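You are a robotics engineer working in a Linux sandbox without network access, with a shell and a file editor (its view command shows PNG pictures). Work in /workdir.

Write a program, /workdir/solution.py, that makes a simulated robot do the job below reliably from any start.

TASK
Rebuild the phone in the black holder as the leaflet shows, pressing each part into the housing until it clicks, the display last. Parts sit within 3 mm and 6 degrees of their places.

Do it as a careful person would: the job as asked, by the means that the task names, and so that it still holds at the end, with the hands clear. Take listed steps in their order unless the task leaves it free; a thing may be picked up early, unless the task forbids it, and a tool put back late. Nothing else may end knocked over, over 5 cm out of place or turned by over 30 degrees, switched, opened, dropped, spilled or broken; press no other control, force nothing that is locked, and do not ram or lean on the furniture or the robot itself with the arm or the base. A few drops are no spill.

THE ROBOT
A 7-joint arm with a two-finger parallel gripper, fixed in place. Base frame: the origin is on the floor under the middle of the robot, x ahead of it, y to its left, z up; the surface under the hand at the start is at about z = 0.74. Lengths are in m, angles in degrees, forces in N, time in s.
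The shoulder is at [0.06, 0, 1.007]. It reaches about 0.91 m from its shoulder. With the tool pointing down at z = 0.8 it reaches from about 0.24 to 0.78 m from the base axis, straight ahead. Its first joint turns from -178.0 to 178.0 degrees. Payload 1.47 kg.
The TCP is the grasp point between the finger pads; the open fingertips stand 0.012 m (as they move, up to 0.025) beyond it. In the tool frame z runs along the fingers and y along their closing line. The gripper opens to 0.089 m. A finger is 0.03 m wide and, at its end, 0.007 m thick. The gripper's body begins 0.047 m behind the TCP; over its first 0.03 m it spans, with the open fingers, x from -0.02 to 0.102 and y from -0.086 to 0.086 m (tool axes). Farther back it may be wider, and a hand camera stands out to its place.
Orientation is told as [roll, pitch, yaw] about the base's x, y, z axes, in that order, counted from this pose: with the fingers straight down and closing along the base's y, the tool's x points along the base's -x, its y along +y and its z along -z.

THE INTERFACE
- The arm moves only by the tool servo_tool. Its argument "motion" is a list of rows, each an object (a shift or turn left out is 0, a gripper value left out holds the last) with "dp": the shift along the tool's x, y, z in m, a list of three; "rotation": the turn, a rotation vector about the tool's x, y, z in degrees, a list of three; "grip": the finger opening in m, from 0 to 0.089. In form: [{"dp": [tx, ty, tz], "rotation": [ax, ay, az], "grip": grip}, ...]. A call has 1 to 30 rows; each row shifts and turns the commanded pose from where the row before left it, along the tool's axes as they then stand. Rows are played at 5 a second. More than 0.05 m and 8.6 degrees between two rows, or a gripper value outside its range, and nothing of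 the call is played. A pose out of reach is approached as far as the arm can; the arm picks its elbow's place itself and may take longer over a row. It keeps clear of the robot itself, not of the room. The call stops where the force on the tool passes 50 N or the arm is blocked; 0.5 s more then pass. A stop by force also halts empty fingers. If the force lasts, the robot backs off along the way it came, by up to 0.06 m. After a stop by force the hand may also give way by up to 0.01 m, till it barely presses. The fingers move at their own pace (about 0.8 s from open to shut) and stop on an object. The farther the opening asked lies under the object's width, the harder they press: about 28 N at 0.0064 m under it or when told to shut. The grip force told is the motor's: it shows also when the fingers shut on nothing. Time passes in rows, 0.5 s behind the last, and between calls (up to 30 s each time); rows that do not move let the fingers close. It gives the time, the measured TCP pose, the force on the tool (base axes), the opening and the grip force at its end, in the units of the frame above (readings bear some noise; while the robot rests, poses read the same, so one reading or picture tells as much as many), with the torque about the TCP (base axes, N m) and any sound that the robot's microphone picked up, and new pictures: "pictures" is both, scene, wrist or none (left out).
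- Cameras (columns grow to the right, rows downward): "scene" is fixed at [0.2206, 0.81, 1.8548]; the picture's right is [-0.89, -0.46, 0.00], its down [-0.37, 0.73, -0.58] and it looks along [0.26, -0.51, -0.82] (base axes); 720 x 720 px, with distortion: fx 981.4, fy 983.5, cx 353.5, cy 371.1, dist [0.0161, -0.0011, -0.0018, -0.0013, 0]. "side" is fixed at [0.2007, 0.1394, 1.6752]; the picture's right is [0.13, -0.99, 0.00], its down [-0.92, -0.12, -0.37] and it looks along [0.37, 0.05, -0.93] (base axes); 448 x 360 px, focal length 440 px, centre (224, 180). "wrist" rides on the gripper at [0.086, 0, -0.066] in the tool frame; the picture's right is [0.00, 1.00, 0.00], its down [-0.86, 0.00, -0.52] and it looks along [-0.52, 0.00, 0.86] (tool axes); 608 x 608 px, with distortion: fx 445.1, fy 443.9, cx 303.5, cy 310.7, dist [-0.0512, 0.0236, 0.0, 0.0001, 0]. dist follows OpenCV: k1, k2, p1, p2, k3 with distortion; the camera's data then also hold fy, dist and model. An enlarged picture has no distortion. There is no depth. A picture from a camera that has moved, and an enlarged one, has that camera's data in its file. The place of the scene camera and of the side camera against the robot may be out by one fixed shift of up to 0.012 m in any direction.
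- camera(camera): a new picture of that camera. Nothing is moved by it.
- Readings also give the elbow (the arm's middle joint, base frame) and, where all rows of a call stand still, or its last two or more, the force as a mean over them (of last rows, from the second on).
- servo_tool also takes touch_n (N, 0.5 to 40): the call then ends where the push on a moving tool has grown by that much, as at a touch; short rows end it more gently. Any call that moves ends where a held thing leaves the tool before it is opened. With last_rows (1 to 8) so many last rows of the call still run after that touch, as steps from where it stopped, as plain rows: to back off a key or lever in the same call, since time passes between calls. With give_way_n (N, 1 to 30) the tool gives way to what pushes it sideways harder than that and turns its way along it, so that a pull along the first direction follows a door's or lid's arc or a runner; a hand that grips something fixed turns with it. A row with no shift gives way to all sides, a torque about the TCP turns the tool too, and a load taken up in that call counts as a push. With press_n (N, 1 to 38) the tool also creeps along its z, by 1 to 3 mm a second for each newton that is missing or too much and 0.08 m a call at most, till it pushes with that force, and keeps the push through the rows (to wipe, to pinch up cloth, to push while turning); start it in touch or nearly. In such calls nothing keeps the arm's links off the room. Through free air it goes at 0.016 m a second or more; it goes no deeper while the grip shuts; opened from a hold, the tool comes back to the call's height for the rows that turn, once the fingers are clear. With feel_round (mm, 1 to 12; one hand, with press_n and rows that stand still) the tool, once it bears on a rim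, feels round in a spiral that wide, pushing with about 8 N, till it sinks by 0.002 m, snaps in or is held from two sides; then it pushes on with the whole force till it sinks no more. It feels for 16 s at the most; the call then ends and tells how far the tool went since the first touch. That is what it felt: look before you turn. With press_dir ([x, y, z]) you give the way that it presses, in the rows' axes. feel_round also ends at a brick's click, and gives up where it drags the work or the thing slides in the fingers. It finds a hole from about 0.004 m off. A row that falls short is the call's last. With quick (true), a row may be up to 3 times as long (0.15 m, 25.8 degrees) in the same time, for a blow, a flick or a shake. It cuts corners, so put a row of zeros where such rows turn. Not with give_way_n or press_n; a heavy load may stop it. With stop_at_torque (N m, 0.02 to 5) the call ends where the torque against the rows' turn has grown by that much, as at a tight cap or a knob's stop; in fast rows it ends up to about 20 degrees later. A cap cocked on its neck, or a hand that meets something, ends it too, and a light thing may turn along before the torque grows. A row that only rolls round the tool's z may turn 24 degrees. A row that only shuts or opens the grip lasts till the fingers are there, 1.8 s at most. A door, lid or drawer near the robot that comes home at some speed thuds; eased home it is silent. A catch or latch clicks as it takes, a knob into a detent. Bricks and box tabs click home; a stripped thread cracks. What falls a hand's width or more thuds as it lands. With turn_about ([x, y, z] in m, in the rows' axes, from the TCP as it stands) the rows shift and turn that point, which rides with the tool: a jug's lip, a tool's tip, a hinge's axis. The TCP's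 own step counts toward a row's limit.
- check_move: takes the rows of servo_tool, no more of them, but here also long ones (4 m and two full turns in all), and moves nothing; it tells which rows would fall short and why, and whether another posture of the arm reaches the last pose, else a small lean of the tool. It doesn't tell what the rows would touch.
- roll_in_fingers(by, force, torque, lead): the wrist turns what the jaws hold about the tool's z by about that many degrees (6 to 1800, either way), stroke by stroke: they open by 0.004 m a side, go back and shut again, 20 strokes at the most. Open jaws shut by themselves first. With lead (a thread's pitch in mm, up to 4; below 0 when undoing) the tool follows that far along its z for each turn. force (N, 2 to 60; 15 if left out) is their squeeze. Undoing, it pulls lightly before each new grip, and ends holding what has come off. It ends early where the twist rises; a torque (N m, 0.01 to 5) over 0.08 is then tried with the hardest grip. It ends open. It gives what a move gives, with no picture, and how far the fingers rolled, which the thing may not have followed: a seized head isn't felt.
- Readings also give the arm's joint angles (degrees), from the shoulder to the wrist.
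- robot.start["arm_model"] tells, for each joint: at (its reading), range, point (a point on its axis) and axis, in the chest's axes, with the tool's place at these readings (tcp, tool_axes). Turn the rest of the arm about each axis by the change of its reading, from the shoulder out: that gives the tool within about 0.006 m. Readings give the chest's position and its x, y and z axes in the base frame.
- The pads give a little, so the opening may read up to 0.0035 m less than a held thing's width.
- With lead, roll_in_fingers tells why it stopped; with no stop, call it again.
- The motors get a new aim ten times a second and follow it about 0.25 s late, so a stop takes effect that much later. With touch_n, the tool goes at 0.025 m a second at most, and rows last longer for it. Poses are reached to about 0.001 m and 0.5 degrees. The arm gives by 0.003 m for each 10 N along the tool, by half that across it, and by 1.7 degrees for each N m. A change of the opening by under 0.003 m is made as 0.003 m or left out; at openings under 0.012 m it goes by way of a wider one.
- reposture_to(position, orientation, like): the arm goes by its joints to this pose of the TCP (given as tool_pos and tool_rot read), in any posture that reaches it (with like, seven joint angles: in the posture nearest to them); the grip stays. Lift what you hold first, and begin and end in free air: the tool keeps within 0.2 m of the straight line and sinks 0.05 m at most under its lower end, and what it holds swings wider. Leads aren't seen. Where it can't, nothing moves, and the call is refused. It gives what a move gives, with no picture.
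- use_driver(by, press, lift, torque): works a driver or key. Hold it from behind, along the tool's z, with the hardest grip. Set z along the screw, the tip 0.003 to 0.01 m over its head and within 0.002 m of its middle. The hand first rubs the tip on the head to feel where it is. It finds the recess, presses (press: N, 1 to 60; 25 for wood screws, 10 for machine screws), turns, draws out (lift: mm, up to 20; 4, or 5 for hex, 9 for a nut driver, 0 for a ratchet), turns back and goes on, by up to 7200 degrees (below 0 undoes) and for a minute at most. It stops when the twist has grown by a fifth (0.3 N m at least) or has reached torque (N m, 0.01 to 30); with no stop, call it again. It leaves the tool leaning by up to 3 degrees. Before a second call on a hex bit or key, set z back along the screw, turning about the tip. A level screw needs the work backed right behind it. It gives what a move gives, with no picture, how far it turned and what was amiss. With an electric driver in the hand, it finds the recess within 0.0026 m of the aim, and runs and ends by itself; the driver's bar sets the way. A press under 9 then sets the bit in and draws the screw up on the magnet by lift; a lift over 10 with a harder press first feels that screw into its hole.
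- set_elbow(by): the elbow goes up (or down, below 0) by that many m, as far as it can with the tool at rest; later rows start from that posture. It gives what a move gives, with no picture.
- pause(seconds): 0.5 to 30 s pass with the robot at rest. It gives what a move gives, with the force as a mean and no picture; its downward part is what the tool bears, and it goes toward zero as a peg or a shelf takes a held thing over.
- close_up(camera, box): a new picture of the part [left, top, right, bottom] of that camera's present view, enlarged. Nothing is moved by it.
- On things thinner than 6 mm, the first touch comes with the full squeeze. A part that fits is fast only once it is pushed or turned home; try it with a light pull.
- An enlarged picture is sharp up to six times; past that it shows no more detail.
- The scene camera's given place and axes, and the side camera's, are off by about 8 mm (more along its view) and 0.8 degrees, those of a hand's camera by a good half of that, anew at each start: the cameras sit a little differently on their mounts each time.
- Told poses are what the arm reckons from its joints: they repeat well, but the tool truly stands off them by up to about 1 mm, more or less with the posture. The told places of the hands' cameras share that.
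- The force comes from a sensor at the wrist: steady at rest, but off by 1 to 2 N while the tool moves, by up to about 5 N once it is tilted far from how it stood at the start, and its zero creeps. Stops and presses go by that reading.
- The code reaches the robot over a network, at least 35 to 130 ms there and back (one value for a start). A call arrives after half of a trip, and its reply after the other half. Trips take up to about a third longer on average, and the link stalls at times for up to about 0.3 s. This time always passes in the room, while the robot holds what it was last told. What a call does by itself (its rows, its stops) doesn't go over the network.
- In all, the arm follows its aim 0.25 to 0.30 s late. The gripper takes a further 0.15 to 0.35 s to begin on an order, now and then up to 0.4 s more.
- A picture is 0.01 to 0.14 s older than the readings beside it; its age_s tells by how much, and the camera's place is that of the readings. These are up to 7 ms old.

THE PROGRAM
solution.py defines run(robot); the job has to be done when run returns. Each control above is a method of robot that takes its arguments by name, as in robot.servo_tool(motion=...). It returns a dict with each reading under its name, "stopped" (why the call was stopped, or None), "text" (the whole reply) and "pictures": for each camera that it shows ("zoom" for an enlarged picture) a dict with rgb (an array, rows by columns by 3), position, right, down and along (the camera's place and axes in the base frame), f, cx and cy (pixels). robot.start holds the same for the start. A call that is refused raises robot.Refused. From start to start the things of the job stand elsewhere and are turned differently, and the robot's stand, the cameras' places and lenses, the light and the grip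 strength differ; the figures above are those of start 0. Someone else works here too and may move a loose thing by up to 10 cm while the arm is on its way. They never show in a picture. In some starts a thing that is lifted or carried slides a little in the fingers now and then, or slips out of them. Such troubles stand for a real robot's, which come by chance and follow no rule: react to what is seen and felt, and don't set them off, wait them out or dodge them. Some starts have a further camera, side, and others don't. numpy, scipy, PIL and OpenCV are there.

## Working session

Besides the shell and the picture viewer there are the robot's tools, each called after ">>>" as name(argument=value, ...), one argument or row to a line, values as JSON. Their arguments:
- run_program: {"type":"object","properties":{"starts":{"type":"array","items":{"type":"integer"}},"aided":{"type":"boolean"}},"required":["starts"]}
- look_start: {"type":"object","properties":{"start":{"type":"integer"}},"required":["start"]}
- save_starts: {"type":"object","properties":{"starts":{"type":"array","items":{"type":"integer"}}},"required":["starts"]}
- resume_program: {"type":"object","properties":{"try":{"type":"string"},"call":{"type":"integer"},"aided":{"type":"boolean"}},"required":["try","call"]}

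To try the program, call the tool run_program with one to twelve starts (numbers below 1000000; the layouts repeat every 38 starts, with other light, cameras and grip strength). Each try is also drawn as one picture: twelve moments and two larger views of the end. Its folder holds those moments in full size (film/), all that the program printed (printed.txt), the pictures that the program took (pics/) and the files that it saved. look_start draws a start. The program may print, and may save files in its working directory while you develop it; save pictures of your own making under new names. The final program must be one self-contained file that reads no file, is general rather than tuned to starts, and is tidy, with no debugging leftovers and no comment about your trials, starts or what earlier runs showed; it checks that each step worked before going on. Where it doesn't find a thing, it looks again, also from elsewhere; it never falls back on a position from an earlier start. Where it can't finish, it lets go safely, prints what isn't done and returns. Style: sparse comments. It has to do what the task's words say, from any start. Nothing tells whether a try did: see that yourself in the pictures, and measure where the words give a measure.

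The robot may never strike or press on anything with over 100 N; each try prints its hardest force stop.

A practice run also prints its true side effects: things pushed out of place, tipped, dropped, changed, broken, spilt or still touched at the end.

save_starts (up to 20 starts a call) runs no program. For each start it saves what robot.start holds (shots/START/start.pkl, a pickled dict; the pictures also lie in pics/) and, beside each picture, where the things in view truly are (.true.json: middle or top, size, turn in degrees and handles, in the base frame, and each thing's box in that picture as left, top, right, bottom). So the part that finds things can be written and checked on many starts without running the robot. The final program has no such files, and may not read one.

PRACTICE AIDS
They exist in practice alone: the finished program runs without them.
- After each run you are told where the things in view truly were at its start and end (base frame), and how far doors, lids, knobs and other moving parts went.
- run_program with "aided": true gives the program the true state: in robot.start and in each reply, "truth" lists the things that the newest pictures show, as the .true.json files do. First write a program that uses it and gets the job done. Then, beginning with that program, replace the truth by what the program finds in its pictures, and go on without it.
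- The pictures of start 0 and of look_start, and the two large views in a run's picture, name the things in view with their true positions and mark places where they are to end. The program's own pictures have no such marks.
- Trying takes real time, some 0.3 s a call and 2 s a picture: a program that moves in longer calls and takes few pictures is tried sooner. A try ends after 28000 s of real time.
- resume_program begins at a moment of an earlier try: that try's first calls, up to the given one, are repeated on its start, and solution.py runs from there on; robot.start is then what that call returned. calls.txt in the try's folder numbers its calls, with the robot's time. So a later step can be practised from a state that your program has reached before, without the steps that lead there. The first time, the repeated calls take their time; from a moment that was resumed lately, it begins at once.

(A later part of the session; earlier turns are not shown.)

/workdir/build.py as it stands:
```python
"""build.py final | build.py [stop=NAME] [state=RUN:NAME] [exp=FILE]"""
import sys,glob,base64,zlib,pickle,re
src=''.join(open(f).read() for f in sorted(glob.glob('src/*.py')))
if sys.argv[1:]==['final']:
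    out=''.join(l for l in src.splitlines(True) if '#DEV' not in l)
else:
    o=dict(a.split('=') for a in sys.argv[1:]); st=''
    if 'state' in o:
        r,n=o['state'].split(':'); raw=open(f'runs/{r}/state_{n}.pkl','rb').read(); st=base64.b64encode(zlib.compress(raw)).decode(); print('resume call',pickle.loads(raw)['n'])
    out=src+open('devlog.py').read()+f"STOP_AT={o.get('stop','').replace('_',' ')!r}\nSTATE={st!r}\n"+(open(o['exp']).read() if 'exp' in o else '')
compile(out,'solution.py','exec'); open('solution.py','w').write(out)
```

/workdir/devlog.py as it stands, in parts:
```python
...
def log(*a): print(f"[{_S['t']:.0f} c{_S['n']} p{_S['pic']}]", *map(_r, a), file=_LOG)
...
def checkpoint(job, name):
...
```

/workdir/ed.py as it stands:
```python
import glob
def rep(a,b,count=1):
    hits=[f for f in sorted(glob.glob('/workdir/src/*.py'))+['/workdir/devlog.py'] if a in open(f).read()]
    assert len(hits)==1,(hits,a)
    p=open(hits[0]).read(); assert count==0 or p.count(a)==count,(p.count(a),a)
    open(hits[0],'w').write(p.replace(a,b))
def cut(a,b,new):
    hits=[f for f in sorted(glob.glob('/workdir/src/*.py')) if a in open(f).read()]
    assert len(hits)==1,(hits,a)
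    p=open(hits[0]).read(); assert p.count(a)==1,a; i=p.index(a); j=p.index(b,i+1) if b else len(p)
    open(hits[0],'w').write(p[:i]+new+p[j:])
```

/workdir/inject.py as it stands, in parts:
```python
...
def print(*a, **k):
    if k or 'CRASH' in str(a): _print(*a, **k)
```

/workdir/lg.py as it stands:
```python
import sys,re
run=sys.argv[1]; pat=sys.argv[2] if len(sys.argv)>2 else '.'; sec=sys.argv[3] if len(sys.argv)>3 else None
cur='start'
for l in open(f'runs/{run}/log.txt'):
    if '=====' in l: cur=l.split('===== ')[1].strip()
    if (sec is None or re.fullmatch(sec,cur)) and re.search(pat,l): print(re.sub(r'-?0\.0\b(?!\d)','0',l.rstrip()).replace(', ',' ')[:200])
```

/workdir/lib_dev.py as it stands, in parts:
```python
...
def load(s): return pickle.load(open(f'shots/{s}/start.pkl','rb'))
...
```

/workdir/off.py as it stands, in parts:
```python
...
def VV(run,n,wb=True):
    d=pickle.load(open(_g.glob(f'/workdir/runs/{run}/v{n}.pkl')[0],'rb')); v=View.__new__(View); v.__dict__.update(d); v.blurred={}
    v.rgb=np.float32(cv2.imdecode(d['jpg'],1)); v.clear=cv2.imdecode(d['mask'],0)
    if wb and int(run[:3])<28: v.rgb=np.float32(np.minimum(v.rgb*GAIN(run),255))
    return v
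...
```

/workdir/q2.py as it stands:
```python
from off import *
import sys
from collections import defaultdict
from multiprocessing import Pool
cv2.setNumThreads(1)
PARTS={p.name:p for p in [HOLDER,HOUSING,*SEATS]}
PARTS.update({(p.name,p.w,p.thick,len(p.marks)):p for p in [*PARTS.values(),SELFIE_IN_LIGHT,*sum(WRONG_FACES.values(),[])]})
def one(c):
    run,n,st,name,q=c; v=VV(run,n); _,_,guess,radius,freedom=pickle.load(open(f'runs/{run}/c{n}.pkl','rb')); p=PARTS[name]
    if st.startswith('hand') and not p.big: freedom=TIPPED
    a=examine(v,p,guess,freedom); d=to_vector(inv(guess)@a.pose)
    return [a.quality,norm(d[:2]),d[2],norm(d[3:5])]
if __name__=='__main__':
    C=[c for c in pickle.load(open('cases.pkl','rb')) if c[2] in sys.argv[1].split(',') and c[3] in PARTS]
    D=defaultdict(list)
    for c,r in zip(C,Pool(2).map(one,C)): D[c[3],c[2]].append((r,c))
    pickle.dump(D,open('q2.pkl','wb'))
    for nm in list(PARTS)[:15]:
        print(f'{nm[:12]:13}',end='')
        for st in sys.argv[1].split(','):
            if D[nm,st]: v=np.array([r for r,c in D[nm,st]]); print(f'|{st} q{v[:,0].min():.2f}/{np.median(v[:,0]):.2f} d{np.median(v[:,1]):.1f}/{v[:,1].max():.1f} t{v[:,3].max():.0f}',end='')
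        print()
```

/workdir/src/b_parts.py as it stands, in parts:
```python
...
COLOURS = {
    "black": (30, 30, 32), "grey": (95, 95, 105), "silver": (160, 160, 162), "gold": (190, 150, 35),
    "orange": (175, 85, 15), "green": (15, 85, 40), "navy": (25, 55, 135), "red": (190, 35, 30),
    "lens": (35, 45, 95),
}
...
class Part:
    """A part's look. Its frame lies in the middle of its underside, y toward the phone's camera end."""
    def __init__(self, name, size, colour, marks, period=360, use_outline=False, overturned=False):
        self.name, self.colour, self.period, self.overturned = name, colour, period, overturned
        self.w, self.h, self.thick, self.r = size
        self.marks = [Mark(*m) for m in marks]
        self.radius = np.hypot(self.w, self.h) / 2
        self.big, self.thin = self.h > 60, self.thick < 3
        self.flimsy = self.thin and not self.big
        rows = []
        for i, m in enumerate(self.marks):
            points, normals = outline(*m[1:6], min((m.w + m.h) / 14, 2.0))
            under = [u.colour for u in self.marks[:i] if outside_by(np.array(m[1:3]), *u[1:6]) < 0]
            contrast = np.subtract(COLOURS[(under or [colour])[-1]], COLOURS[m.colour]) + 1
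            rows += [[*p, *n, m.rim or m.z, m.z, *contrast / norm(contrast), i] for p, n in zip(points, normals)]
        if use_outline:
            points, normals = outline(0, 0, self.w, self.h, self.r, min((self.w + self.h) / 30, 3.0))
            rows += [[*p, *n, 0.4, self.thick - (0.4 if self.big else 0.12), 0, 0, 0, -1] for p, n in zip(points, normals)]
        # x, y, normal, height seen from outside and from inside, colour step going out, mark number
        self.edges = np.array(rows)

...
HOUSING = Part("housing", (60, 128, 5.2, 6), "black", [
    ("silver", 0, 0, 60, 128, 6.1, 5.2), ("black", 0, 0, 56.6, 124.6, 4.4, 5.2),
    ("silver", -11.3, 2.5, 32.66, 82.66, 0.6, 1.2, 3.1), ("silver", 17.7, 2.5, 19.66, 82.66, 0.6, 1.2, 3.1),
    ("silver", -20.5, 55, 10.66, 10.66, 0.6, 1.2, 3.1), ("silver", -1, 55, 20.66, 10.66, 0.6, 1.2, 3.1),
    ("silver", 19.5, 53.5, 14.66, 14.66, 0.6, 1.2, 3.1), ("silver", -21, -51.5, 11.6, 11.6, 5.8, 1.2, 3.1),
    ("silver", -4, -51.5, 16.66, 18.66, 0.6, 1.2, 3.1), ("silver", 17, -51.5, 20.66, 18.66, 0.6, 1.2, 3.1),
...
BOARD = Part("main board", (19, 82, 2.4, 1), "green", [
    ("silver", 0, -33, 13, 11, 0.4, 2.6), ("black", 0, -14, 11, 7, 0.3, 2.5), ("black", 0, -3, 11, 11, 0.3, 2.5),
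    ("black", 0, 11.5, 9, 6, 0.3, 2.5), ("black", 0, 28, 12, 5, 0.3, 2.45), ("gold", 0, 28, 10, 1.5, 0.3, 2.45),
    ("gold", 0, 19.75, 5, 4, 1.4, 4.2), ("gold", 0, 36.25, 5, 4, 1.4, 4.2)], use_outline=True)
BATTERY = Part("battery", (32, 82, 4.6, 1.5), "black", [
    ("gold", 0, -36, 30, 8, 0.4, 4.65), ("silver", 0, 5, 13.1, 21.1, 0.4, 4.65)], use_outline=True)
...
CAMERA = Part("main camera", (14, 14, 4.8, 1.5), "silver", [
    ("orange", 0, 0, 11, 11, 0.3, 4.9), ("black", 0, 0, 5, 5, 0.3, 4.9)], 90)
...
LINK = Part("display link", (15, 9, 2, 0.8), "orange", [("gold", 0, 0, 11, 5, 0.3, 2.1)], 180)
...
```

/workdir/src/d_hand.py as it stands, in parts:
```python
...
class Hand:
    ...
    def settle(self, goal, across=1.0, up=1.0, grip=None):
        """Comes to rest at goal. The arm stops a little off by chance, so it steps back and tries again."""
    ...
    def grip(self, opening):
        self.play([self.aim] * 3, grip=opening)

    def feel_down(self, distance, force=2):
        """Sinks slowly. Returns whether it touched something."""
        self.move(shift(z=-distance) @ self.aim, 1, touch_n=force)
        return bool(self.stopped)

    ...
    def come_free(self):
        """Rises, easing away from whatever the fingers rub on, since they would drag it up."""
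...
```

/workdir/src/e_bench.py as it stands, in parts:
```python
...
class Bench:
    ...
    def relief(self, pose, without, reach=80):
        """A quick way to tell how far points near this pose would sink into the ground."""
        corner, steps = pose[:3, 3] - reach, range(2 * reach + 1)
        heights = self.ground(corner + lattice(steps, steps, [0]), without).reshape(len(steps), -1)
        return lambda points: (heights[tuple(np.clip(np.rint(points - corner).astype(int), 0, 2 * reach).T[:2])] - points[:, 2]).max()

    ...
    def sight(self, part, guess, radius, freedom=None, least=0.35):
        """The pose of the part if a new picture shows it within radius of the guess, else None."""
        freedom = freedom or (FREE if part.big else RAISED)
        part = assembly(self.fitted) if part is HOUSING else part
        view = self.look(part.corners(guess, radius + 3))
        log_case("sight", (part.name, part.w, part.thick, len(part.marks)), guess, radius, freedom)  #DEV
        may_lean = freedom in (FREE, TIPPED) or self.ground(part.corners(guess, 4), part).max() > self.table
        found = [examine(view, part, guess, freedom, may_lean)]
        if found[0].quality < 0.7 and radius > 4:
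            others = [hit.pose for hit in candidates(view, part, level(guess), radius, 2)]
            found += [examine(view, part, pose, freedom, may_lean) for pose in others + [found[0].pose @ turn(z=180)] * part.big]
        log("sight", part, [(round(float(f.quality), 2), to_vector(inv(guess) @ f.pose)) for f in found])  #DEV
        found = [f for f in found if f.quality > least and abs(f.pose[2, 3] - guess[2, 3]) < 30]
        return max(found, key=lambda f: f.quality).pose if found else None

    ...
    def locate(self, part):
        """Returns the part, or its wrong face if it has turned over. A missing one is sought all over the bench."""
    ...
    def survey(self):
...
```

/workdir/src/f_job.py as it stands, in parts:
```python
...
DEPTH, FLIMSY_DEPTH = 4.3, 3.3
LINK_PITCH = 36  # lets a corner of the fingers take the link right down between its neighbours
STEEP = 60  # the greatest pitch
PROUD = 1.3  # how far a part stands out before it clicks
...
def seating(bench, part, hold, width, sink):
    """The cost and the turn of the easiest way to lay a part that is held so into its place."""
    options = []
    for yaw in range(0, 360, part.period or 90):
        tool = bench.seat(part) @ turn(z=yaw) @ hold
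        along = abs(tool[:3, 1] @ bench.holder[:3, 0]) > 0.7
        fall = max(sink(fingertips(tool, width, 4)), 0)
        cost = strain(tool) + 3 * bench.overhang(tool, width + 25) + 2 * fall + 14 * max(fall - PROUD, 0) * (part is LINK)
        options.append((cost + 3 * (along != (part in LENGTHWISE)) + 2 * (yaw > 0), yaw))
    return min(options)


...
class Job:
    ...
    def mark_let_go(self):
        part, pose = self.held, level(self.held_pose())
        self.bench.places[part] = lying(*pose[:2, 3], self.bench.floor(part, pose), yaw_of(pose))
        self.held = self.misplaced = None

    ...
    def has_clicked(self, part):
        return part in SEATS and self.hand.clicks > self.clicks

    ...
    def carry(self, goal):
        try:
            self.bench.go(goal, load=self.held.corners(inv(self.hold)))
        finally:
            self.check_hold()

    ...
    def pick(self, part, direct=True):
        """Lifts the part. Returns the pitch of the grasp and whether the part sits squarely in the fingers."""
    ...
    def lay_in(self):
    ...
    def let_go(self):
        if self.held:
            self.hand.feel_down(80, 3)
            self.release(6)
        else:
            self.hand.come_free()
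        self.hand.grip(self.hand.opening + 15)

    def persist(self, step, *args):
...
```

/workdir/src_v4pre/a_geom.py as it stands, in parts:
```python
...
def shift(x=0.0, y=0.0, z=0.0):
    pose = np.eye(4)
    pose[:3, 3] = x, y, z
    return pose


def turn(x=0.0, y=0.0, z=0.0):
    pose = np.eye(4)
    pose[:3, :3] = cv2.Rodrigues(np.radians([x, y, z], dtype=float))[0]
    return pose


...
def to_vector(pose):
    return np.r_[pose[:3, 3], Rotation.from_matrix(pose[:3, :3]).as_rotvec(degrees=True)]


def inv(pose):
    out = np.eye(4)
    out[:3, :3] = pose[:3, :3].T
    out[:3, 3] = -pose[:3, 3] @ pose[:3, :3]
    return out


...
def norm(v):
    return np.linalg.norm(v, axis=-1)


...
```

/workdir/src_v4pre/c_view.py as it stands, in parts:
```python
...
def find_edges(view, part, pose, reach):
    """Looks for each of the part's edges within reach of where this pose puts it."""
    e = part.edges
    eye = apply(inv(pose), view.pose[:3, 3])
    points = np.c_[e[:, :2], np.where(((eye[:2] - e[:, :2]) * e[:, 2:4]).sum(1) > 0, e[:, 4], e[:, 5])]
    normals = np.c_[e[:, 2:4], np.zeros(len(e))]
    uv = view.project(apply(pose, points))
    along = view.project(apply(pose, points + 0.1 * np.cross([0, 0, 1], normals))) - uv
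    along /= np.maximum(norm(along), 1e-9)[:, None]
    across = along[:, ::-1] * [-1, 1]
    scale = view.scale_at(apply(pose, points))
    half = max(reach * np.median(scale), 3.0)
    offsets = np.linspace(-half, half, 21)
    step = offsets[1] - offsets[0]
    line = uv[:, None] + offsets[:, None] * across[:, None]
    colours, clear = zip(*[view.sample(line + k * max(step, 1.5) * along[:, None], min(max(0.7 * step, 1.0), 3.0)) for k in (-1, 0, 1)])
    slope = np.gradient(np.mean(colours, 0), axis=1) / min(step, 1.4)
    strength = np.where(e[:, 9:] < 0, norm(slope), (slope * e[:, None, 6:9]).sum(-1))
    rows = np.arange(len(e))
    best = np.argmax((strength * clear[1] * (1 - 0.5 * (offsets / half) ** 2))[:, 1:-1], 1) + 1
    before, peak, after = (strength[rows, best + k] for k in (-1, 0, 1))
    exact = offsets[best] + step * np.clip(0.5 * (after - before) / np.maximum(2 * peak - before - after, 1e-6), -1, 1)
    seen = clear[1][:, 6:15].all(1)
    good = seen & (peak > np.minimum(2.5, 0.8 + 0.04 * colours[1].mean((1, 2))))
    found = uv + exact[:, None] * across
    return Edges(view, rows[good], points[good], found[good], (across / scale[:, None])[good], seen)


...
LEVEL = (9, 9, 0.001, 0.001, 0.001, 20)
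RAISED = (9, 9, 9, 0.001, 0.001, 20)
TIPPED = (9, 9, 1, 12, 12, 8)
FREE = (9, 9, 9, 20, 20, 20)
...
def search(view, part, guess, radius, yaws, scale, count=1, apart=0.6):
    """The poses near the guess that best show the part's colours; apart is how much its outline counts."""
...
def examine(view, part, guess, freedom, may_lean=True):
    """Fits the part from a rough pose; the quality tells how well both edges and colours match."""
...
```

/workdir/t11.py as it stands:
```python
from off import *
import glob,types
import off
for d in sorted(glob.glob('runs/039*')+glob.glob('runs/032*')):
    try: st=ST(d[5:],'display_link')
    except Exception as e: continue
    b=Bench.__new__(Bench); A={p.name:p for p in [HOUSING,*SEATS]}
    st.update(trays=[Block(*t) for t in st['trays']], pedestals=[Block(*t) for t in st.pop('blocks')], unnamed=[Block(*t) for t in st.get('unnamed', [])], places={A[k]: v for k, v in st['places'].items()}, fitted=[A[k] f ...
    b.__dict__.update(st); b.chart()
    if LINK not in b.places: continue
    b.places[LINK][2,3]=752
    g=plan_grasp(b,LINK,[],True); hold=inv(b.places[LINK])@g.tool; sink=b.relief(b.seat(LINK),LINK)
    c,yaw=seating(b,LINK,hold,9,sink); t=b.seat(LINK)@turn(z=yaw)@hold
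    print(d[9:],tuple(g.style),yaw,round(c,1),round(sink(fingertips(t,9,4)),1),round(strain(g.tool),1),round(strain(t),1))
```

View /workdir/m.png

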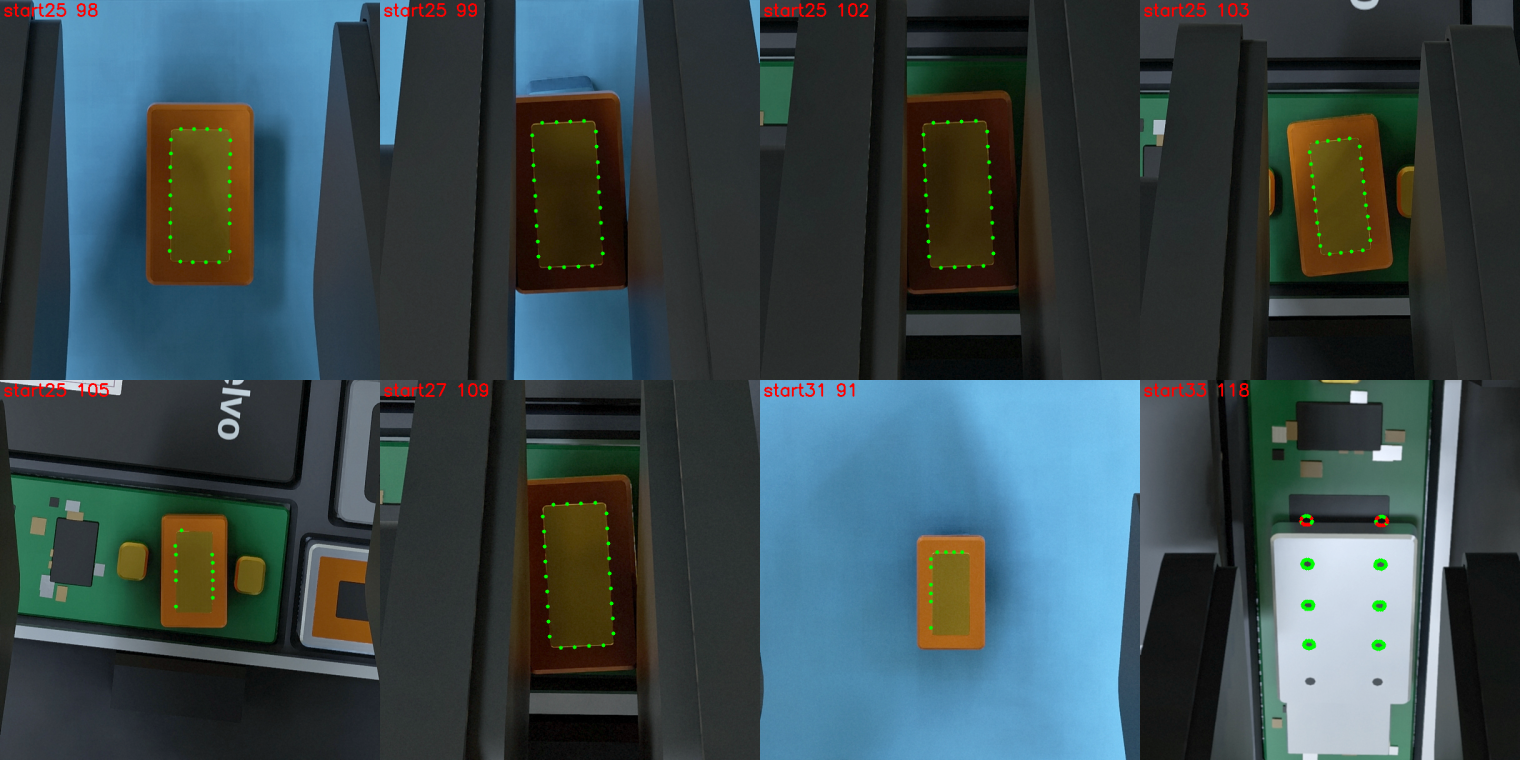

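```bash
cd /workdir && grep -n "COLOURS" src/*.py | cut -c1-80; python lg.py 042_start33 'sight shield' | head -4; cat > q6.py <<'E'
# q6.py PREFIXES "part": examine with variants of the model
from q2 import *
import glob,off
def variants(name):
    p=PARTS[name]; size=(p.w,p.h,p.thick,p.r); out={'now':p}
    COLOURS['gold']=(140,115,25)
    out['gold']=Part(name,size,p.colour,p.marks,p.period,(p.edges[:,9]<0).any()); out['outl']=Part(name,size,p.colour,p.marks,p.period,True)
    return out
def one(c):
    run,n,name=c; v=VV(run,n); _,_,guess,radius,freedom=pickle.load(open(f'runs/{run}/c{n}.pkl','rb'))
    R=[examine(v,p,guess,freedom) for p in V[name].values()]
    return {LEVEL:'L',RAISED:'R',TIPPED:'T',FREE:'F'}[freedom]+str(radius),[[r.quality,*to_vector(inv(R[0].pose)@r.pose)] for r in R]
V={n:variants(n) for n in sys.argv[2:]}
if __name__=='__main__':
  for name in sys.argv[2:]:
    C=[(d[5:],re.search(r' p(\d+)',l)[1],name) for p in sys.argv[1].split(',') for d in sorted(glob.glob(f'runs/{p}*')) for l in open(d+'/log.txt') if '] sight '+name in l]
    D=defaultdict(list)
    for k,r in Pool(2).map(one,C): D[k].append(r)
    for k,r in D.items():
        r=np.array(r); good=r[:,0,0]>.85
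        for i,nm in enumerate(V[name]): print(name,k,len(r),nm,np.percentile(r[:,i,0],[0,10,50]),'dev',np.percentile(abs(r[good,i,1:]),90,0) if good.any() else '')
E
python q6.py 041,042 'display link' 'shield can'
```

```text
src/b_parts.py:3:COLOURS = {
src/b_parts.py:54:            contrast = np.subtract(COLOURS[(under or [colour])
[46 c31 p13] sight shield can [[1.0 [0.42 -0.13 -1.71 0 0 0.53]]]
[666 c495 p112] sight shield can [[0.77 [-3.09 3.93 3.22 0 0 0.14]]]
[676 c502 p113] sight shield can [[0.74 [-0.13 0.1 0 0 0 0.05]]]
[691 c513 p114] sight shield can [[0.72 [-0.77 -1.2 -0.07 -0.44 0.13 1.16]]]
display link R5 18 now [0.88 0.99 1.  ] dev [0. 0. 0. 0. 0. 0.]
display link R5 18 gold [0.88 0.99 1.  ] dev [0.18 0.28 1.97 0.   0.   0.25]
display link R5 18 outl [0.88 0.99 1.  ] dev [0.16 0.31 2.85 0.   0.   0.2 ]
display link R15 20 now [0.39 0.6  0.98] dev [0. 0. 0. 0. 0. 0.]
display link R15 20 gold [1. 1. 1.] dev [0.39 0.03 2.7  0.   0.   0.32]
display link R15 20 outl [0.97 0.99 1.  ] dev [0.39 0.04 2.56 0.   0.   0.29]
display link L4 18 now [0.73 0.95 1.  ] dev [0. 0. 0. 0. 0. 0.]
display link L4 18 gold [0. 0. 1.] dev [0.25 0.04 0.   0.   0.   0.69]
display link L4 18 outl [0.52 0.69 0.88] dev [0.11 0.03 0.   0.   0.   0.3 ]
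display link T4 60 now [0.56 0.62 0.75] dev [0. 0. 0. 0. 0. 0.]
display link T4 60 gold [0.   0.   0.28] dev [0.38 0.31 0.15 1.77 4.69 2.49]
display link T4 60 outl [0.32 0.34 0.45] dev [0.1  0.31 0.25 3.32 3.3  0.75]
display link L8 18 now [0.66 0.93 1.  ] dev [0. 0. 0. 0. 0. 0.]
display link L8 18 gold [0.   0.03 1.  ] dev [0.13 0.04 0.   0.   0.   0.51]
display link L8 18 outl [0.7  0.71 0.99] dev [0.06 0.05 0.   0.   0.   0.47]
shield can R5 24 now [0.1  0.15 1.  ] dev [0. 0. 0. 0. 0. 0.]
shield can R5 24 gold [0.1  0.15 1.  ] dev [0. 0. 0. 0. 0. 0.]
shield can R5 24 outl [0.12 0.18 0.96] dev [0.29 0.36 1.93 0.   0.   0.08]
shield can R15 18 now [0.72 0.91 1.  ] dev [0. 0. 0. 0. 0. 0.]
shield can R15 18 gold [0.72 0.91 1.  ] dev [0. 0. 0. 0. 0. 0.]
shield can R15 18 outl [0.64 0.8  0.92] dev [0.12 0.11 0.22 0.   0.   0.03]
shield can L4 18 now [0.68 0.92 1.  ] dev [0. 0. 0. 0. 0. 0.]
shield can L4 18 gold [0.68 0.92 1.  ] dev [0. 0. 0. 0. 0. 0.]
shield can L4 18 outl [0.58 0.82 0.96] dev [0.01 0.01 0.   0.   0.   0.02]
shield can T4 55 now [0.71 0.98 0.99] dev [0. 0. 0. 0. 0. 0.]
shield can T4 55 gold [0.71 0.98 0.99] dev [0. 0. 0. 0. 0. 0.]
shield can T4 55 outl [0.58 0.94 0.98] dev [0.06 0.1  0.09 0.11 0.2  0.01]
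shield can L8 18 now [0.82 0.97 1.  ] dev [0. 0. 0. 0. 0. 0.]
shield can L8 18 gold [0.82 0.97 1.  ] dev [0. 0. 0. 0. 0. 0.]
shield can L8 18 outl [0.69 0.87 0.95] dev [0.01 0.01 0.   0.   0.   0.02]
```

```bash
cd /workdir && cat > e.py <<'E'
from ed import *
rep('''np.where(e[:, 9:] < 0, norm(slope), (slope * e[:, None, 6:9]).sum(-1))''','''np.where(e[:, 6:9].any(1, keepdims=True), (slope * e[:, None, 6:9]).sum(-1), norm(slope))''')
rep('''if found[0].quality < 0.7 and radius > 4:''','''if found[0].quality < (0.7 if part.big else 0.87) and radius > 4:''')
E
python e.py; python - <<'E'
s=open('q6.py').read()
i=s.index("    COLOURS['gold']"); j=s.index("    return out")
s=s[:i]+"    q=copy.deepcopy(p); q.edges[q.edges[:,9]==0,6:9]=0; out['uns']=q\n"+s[j:]
open('q6.py','w').write(s)
E
python q6.py 041,042 'display link' 'link cover' 'motor bracket'
```

```text
display link R5 18 now [0.88 0.99 1.  ] dev [0. 0. 0. 0. 0. 0.]
display link R5 18 uns [0.88 0.99 1.  ] dev [0.02 0.04 0.41 0.   0.   0.09]
display link R15 20 now [0.39 0.6  0.98] dev [0. 0. 0. 0. 0. 0.]
display link R15 20 uns [0.96 1.   1.  ] dev [0.3  0.02 2.41 0.   0.   0.34]
display link L4 18 now [0.73 0.95 1.  ] dev [0. 0. 0. 0. 0. 0.]
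display link L4 18 uns [0.73 0.93 1.  ] dev [0.06 0.01 0.   0.   0.   0.22]
display link T4 60 now [0.56 0.62 0.75] dev [0. 0. 0. 0. 0. 0.]
display link T4 60 uns [0.47 0.62 0.75] dev [0.01 0.   0.01 0.09 0.1  0.01]
display link L8 18 now [0.66 0.93 1.  ] dev [0. 0. 0. 0. 0. 0.]
display link L8 18 uns [0.93 0.96 1.  ] dev [0.05 0.02 0.   0.   0.   0.45]
link cover R5 24 now [0.12 0.25 0.98] dev [0. 0. 0. 0. 0. 0.]
link cover R5 24 uns [0.13 0.17 0.98] dev [0.01 0.03 0.26 0.   0.   0.04]
link cover R15 16 now [0.87 0.92 0.98] dev [0. 0. 0. 0. 0. 0.]
link cover R15 16 uns [0.87 0.93 0.98] dev [0.02 0.   0.02 0.   0.   0.01]
link cover L4 16 now [0.76 0.82 0.91] dev [0. 0. 0. 0. 0. 0.]
link cover L4 16 uns [0.76 0.82 0.91] dev [0. 0. 0. 0. 0. 0.]
link cover T4 49 now [0.82 0.84 0.98] dev [0. 0. 0. 0. 0. 0.]
link cover T4 49 uns [0.82 0.84 0.98] dev [0.   0.   0.   0.01 0.   0.01]
link cover L8 16 now [0.82 0.92 0.97] dev [0. 0. 0. 0. 0. 0.]
link cover L8 16 uns [0.82 0.92 0.97] dev [0. 0. 0. 0. 0. 0.]
motor bracket R5 23 now [0.12 0.16 1.  ] dev [0. 0. 0. 0. 0. 0.]
motor bracket R5 23 uns [0.12 0.15 1.  ] dev [0.03 0.03 0.16 0.   0.   0.01]
motor bracket R15 17 now [0.78 0.85 0.95] dev [0. 0. 0. 0. 0. 0.]
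motor bracket R15 17 uns [0.78 0.84 0.95] dev [0.02 0.01 0.04 0.   0.   0.01]
motor bracket L4 17 now [0.74 0.82 0.9 ] dev [0. 0. 0. 0. 0. 0.]
motor bracket L4 17 uns [0.74 0.82 0.9 ] dev [0. 0. 0. 0. 0. 0.]
motor bracket T4 51 now [0.69 0.87 0.93] dev [0. 0. 0. 0. 0. 0.]
motor bracket T4 51 uns [0.69 0.86 0.93] dev [0.   0.   0.   0.02 0.01 0.01]
motor bracket L8 16 now [0.8  0.89 0.91] dev [0. 0. 0. 0. 0. 0.]
motor bracket L8 16 uns [0.81 0.89 0.91] dev [0. 0. 0. 0. 0. 0.]
```

```bash
cd /workdir && cat > e.py <<'E'
from ed import *
rep('''COLOURS[m.colour]) + 1
            rows += [[*p, *n, m.rim or m.z, m.z, *contrast / norm(contrast), i] for''','''COLOURS[m.colour])
            contrast = contrast / norm(contrast) if norm(contrast) > 80 else np.zeros(3)
            rows += [[*p, *n, m.rim or m.z, m.z, *contrast, i] for''')
rep('''colour step going out, mark number''','''colour step going out (if sure), mark number''')
rep(''' + 14 * max(fall - PROUD, 0) * (part is LINK)''','')
rep('LINK_PITCH = 36','LINK_PITCH = 0')
E
python e.py; cat > x5.py <<'E'

_V = dict(slack=4)
_rel = Job.release
def _release(self, slack):
    if self.held is LINK and slack == 4 and _V['slack'] < 4:
        self.mark_let_go(); self.hand.grip(self.width + _V['slack']); log('X open', self.hand.opening, self.hand.squeeze)
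        if self.hand.squeeze > 0.6: self.hand.grip(self.width + 4)
        self.hand.come_free()
    else: _rel(self, slack)
Job.release = _release
def _rebuild(job):
    global FLIMSY_DEPTH, LINK_PITCH
    h, b = job.hand, job.bench; rng = np.random.default_rng()
    b.survey(); job.persist(job.clear_battery)
    for part in (HOUSING, BOARD, BATTERY, CAMERA): job.persist(job.install, part)
    checkpoint(job, 'display link'); job.clicks = h.clicks; home = None
    V = list(itertools.product((3.3, 2.7), (0.4, 4))); k0 = rng.integers(4)
    for i in range(8):
        FLIMSY_DEPTH, _V['slack'] = V[(k0 + i) % 4]; LINK_PITCH = 0; job.failed = []; job.misses = 0
        job.pick(LINK); pick_style = tuple(to_vector(job.hold).round(1))
        if home is None: home = b.pedestals[-1].pose
        yaw = seating(b, LINK, job.hold, job.width, b.relief(b.seat(LINK), LINK))[1]; job.hold = turn(z=yaw) @ job.hold
        job.lay_in(); h.grip(16)
        seat = b.seat(LINK) @ shift(z=1); pose = b.sight(LINK, seat, 8, LEVEL)
        log('X laid', FLIMSY_DEPTH, _V['slack'], to_vector(inv(seat) @ pose), job.has_clicked(LINK)); b.places[LINK] = pose
        if job.has_clicked(LINK) or i == 7: break
        FLIMSY_DEPTH, LINK_PITCH = 3.3, 36; job.failed = []
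        for k in range(3):
            try: job.pick(LINK, False); break
            except Trouble as t:
                log('X repick', t); job.let_go()
                if job.has_clicked(LINK): return
                b.locate(LINK)
        else: return
        goal = min((home @ turn(z=y) @ job.hold for y in (0, 180)), key=strain)
        job.carry(shift(z=8) @ goal); h.settle(shift(z=5) @ goal, 0.4); h.feel_down(8); _rel(job, 4)
Job.rebuild = _rebuild
_print = print
def print(*a, **k):
    if k or 'CRASH' in str(a): _print(*a, **k)
E
python build.py exp=x5.py; python t11.py | grep -v ^plan | awk '{print $1,$2,$3,$4,$9}' | paste - - - -
```

```text
start1 (180, 0, 0, 3.5	start11 (180, 0, 0, 3.7	start14 (180, 0, 0, 3.5	start2 (180, 0, 0, 3.6
start29 (180, 0, 0, 3.8	start3 (180, 0, 0, 4.0	start30 (180, 0, 0, 3.6	start35 (180, 0, 0, 3.8
start4 (180, 0, 0, 3.6	start5 (180, 0, 0, 3.8	start8 (180, 0, 0, 3.7	start10 (180, 0, 0, 4.1
start13 (180, 0, 0, 3.7	start15 (180, 0, 0, 3.8	start16 (180, 0, 0, 3.7	start17 (180, 0, 0, 3.5
start18 (180, 0, 0, 3.9	start19 (0, 0, 0, 3.9	start20 (180, 0, 0, 4.0	start21 (180, 0, 0, 3.6
start6 (180, 0, 0, 3.9	start9 (180, 0, 0, 3.5		
```

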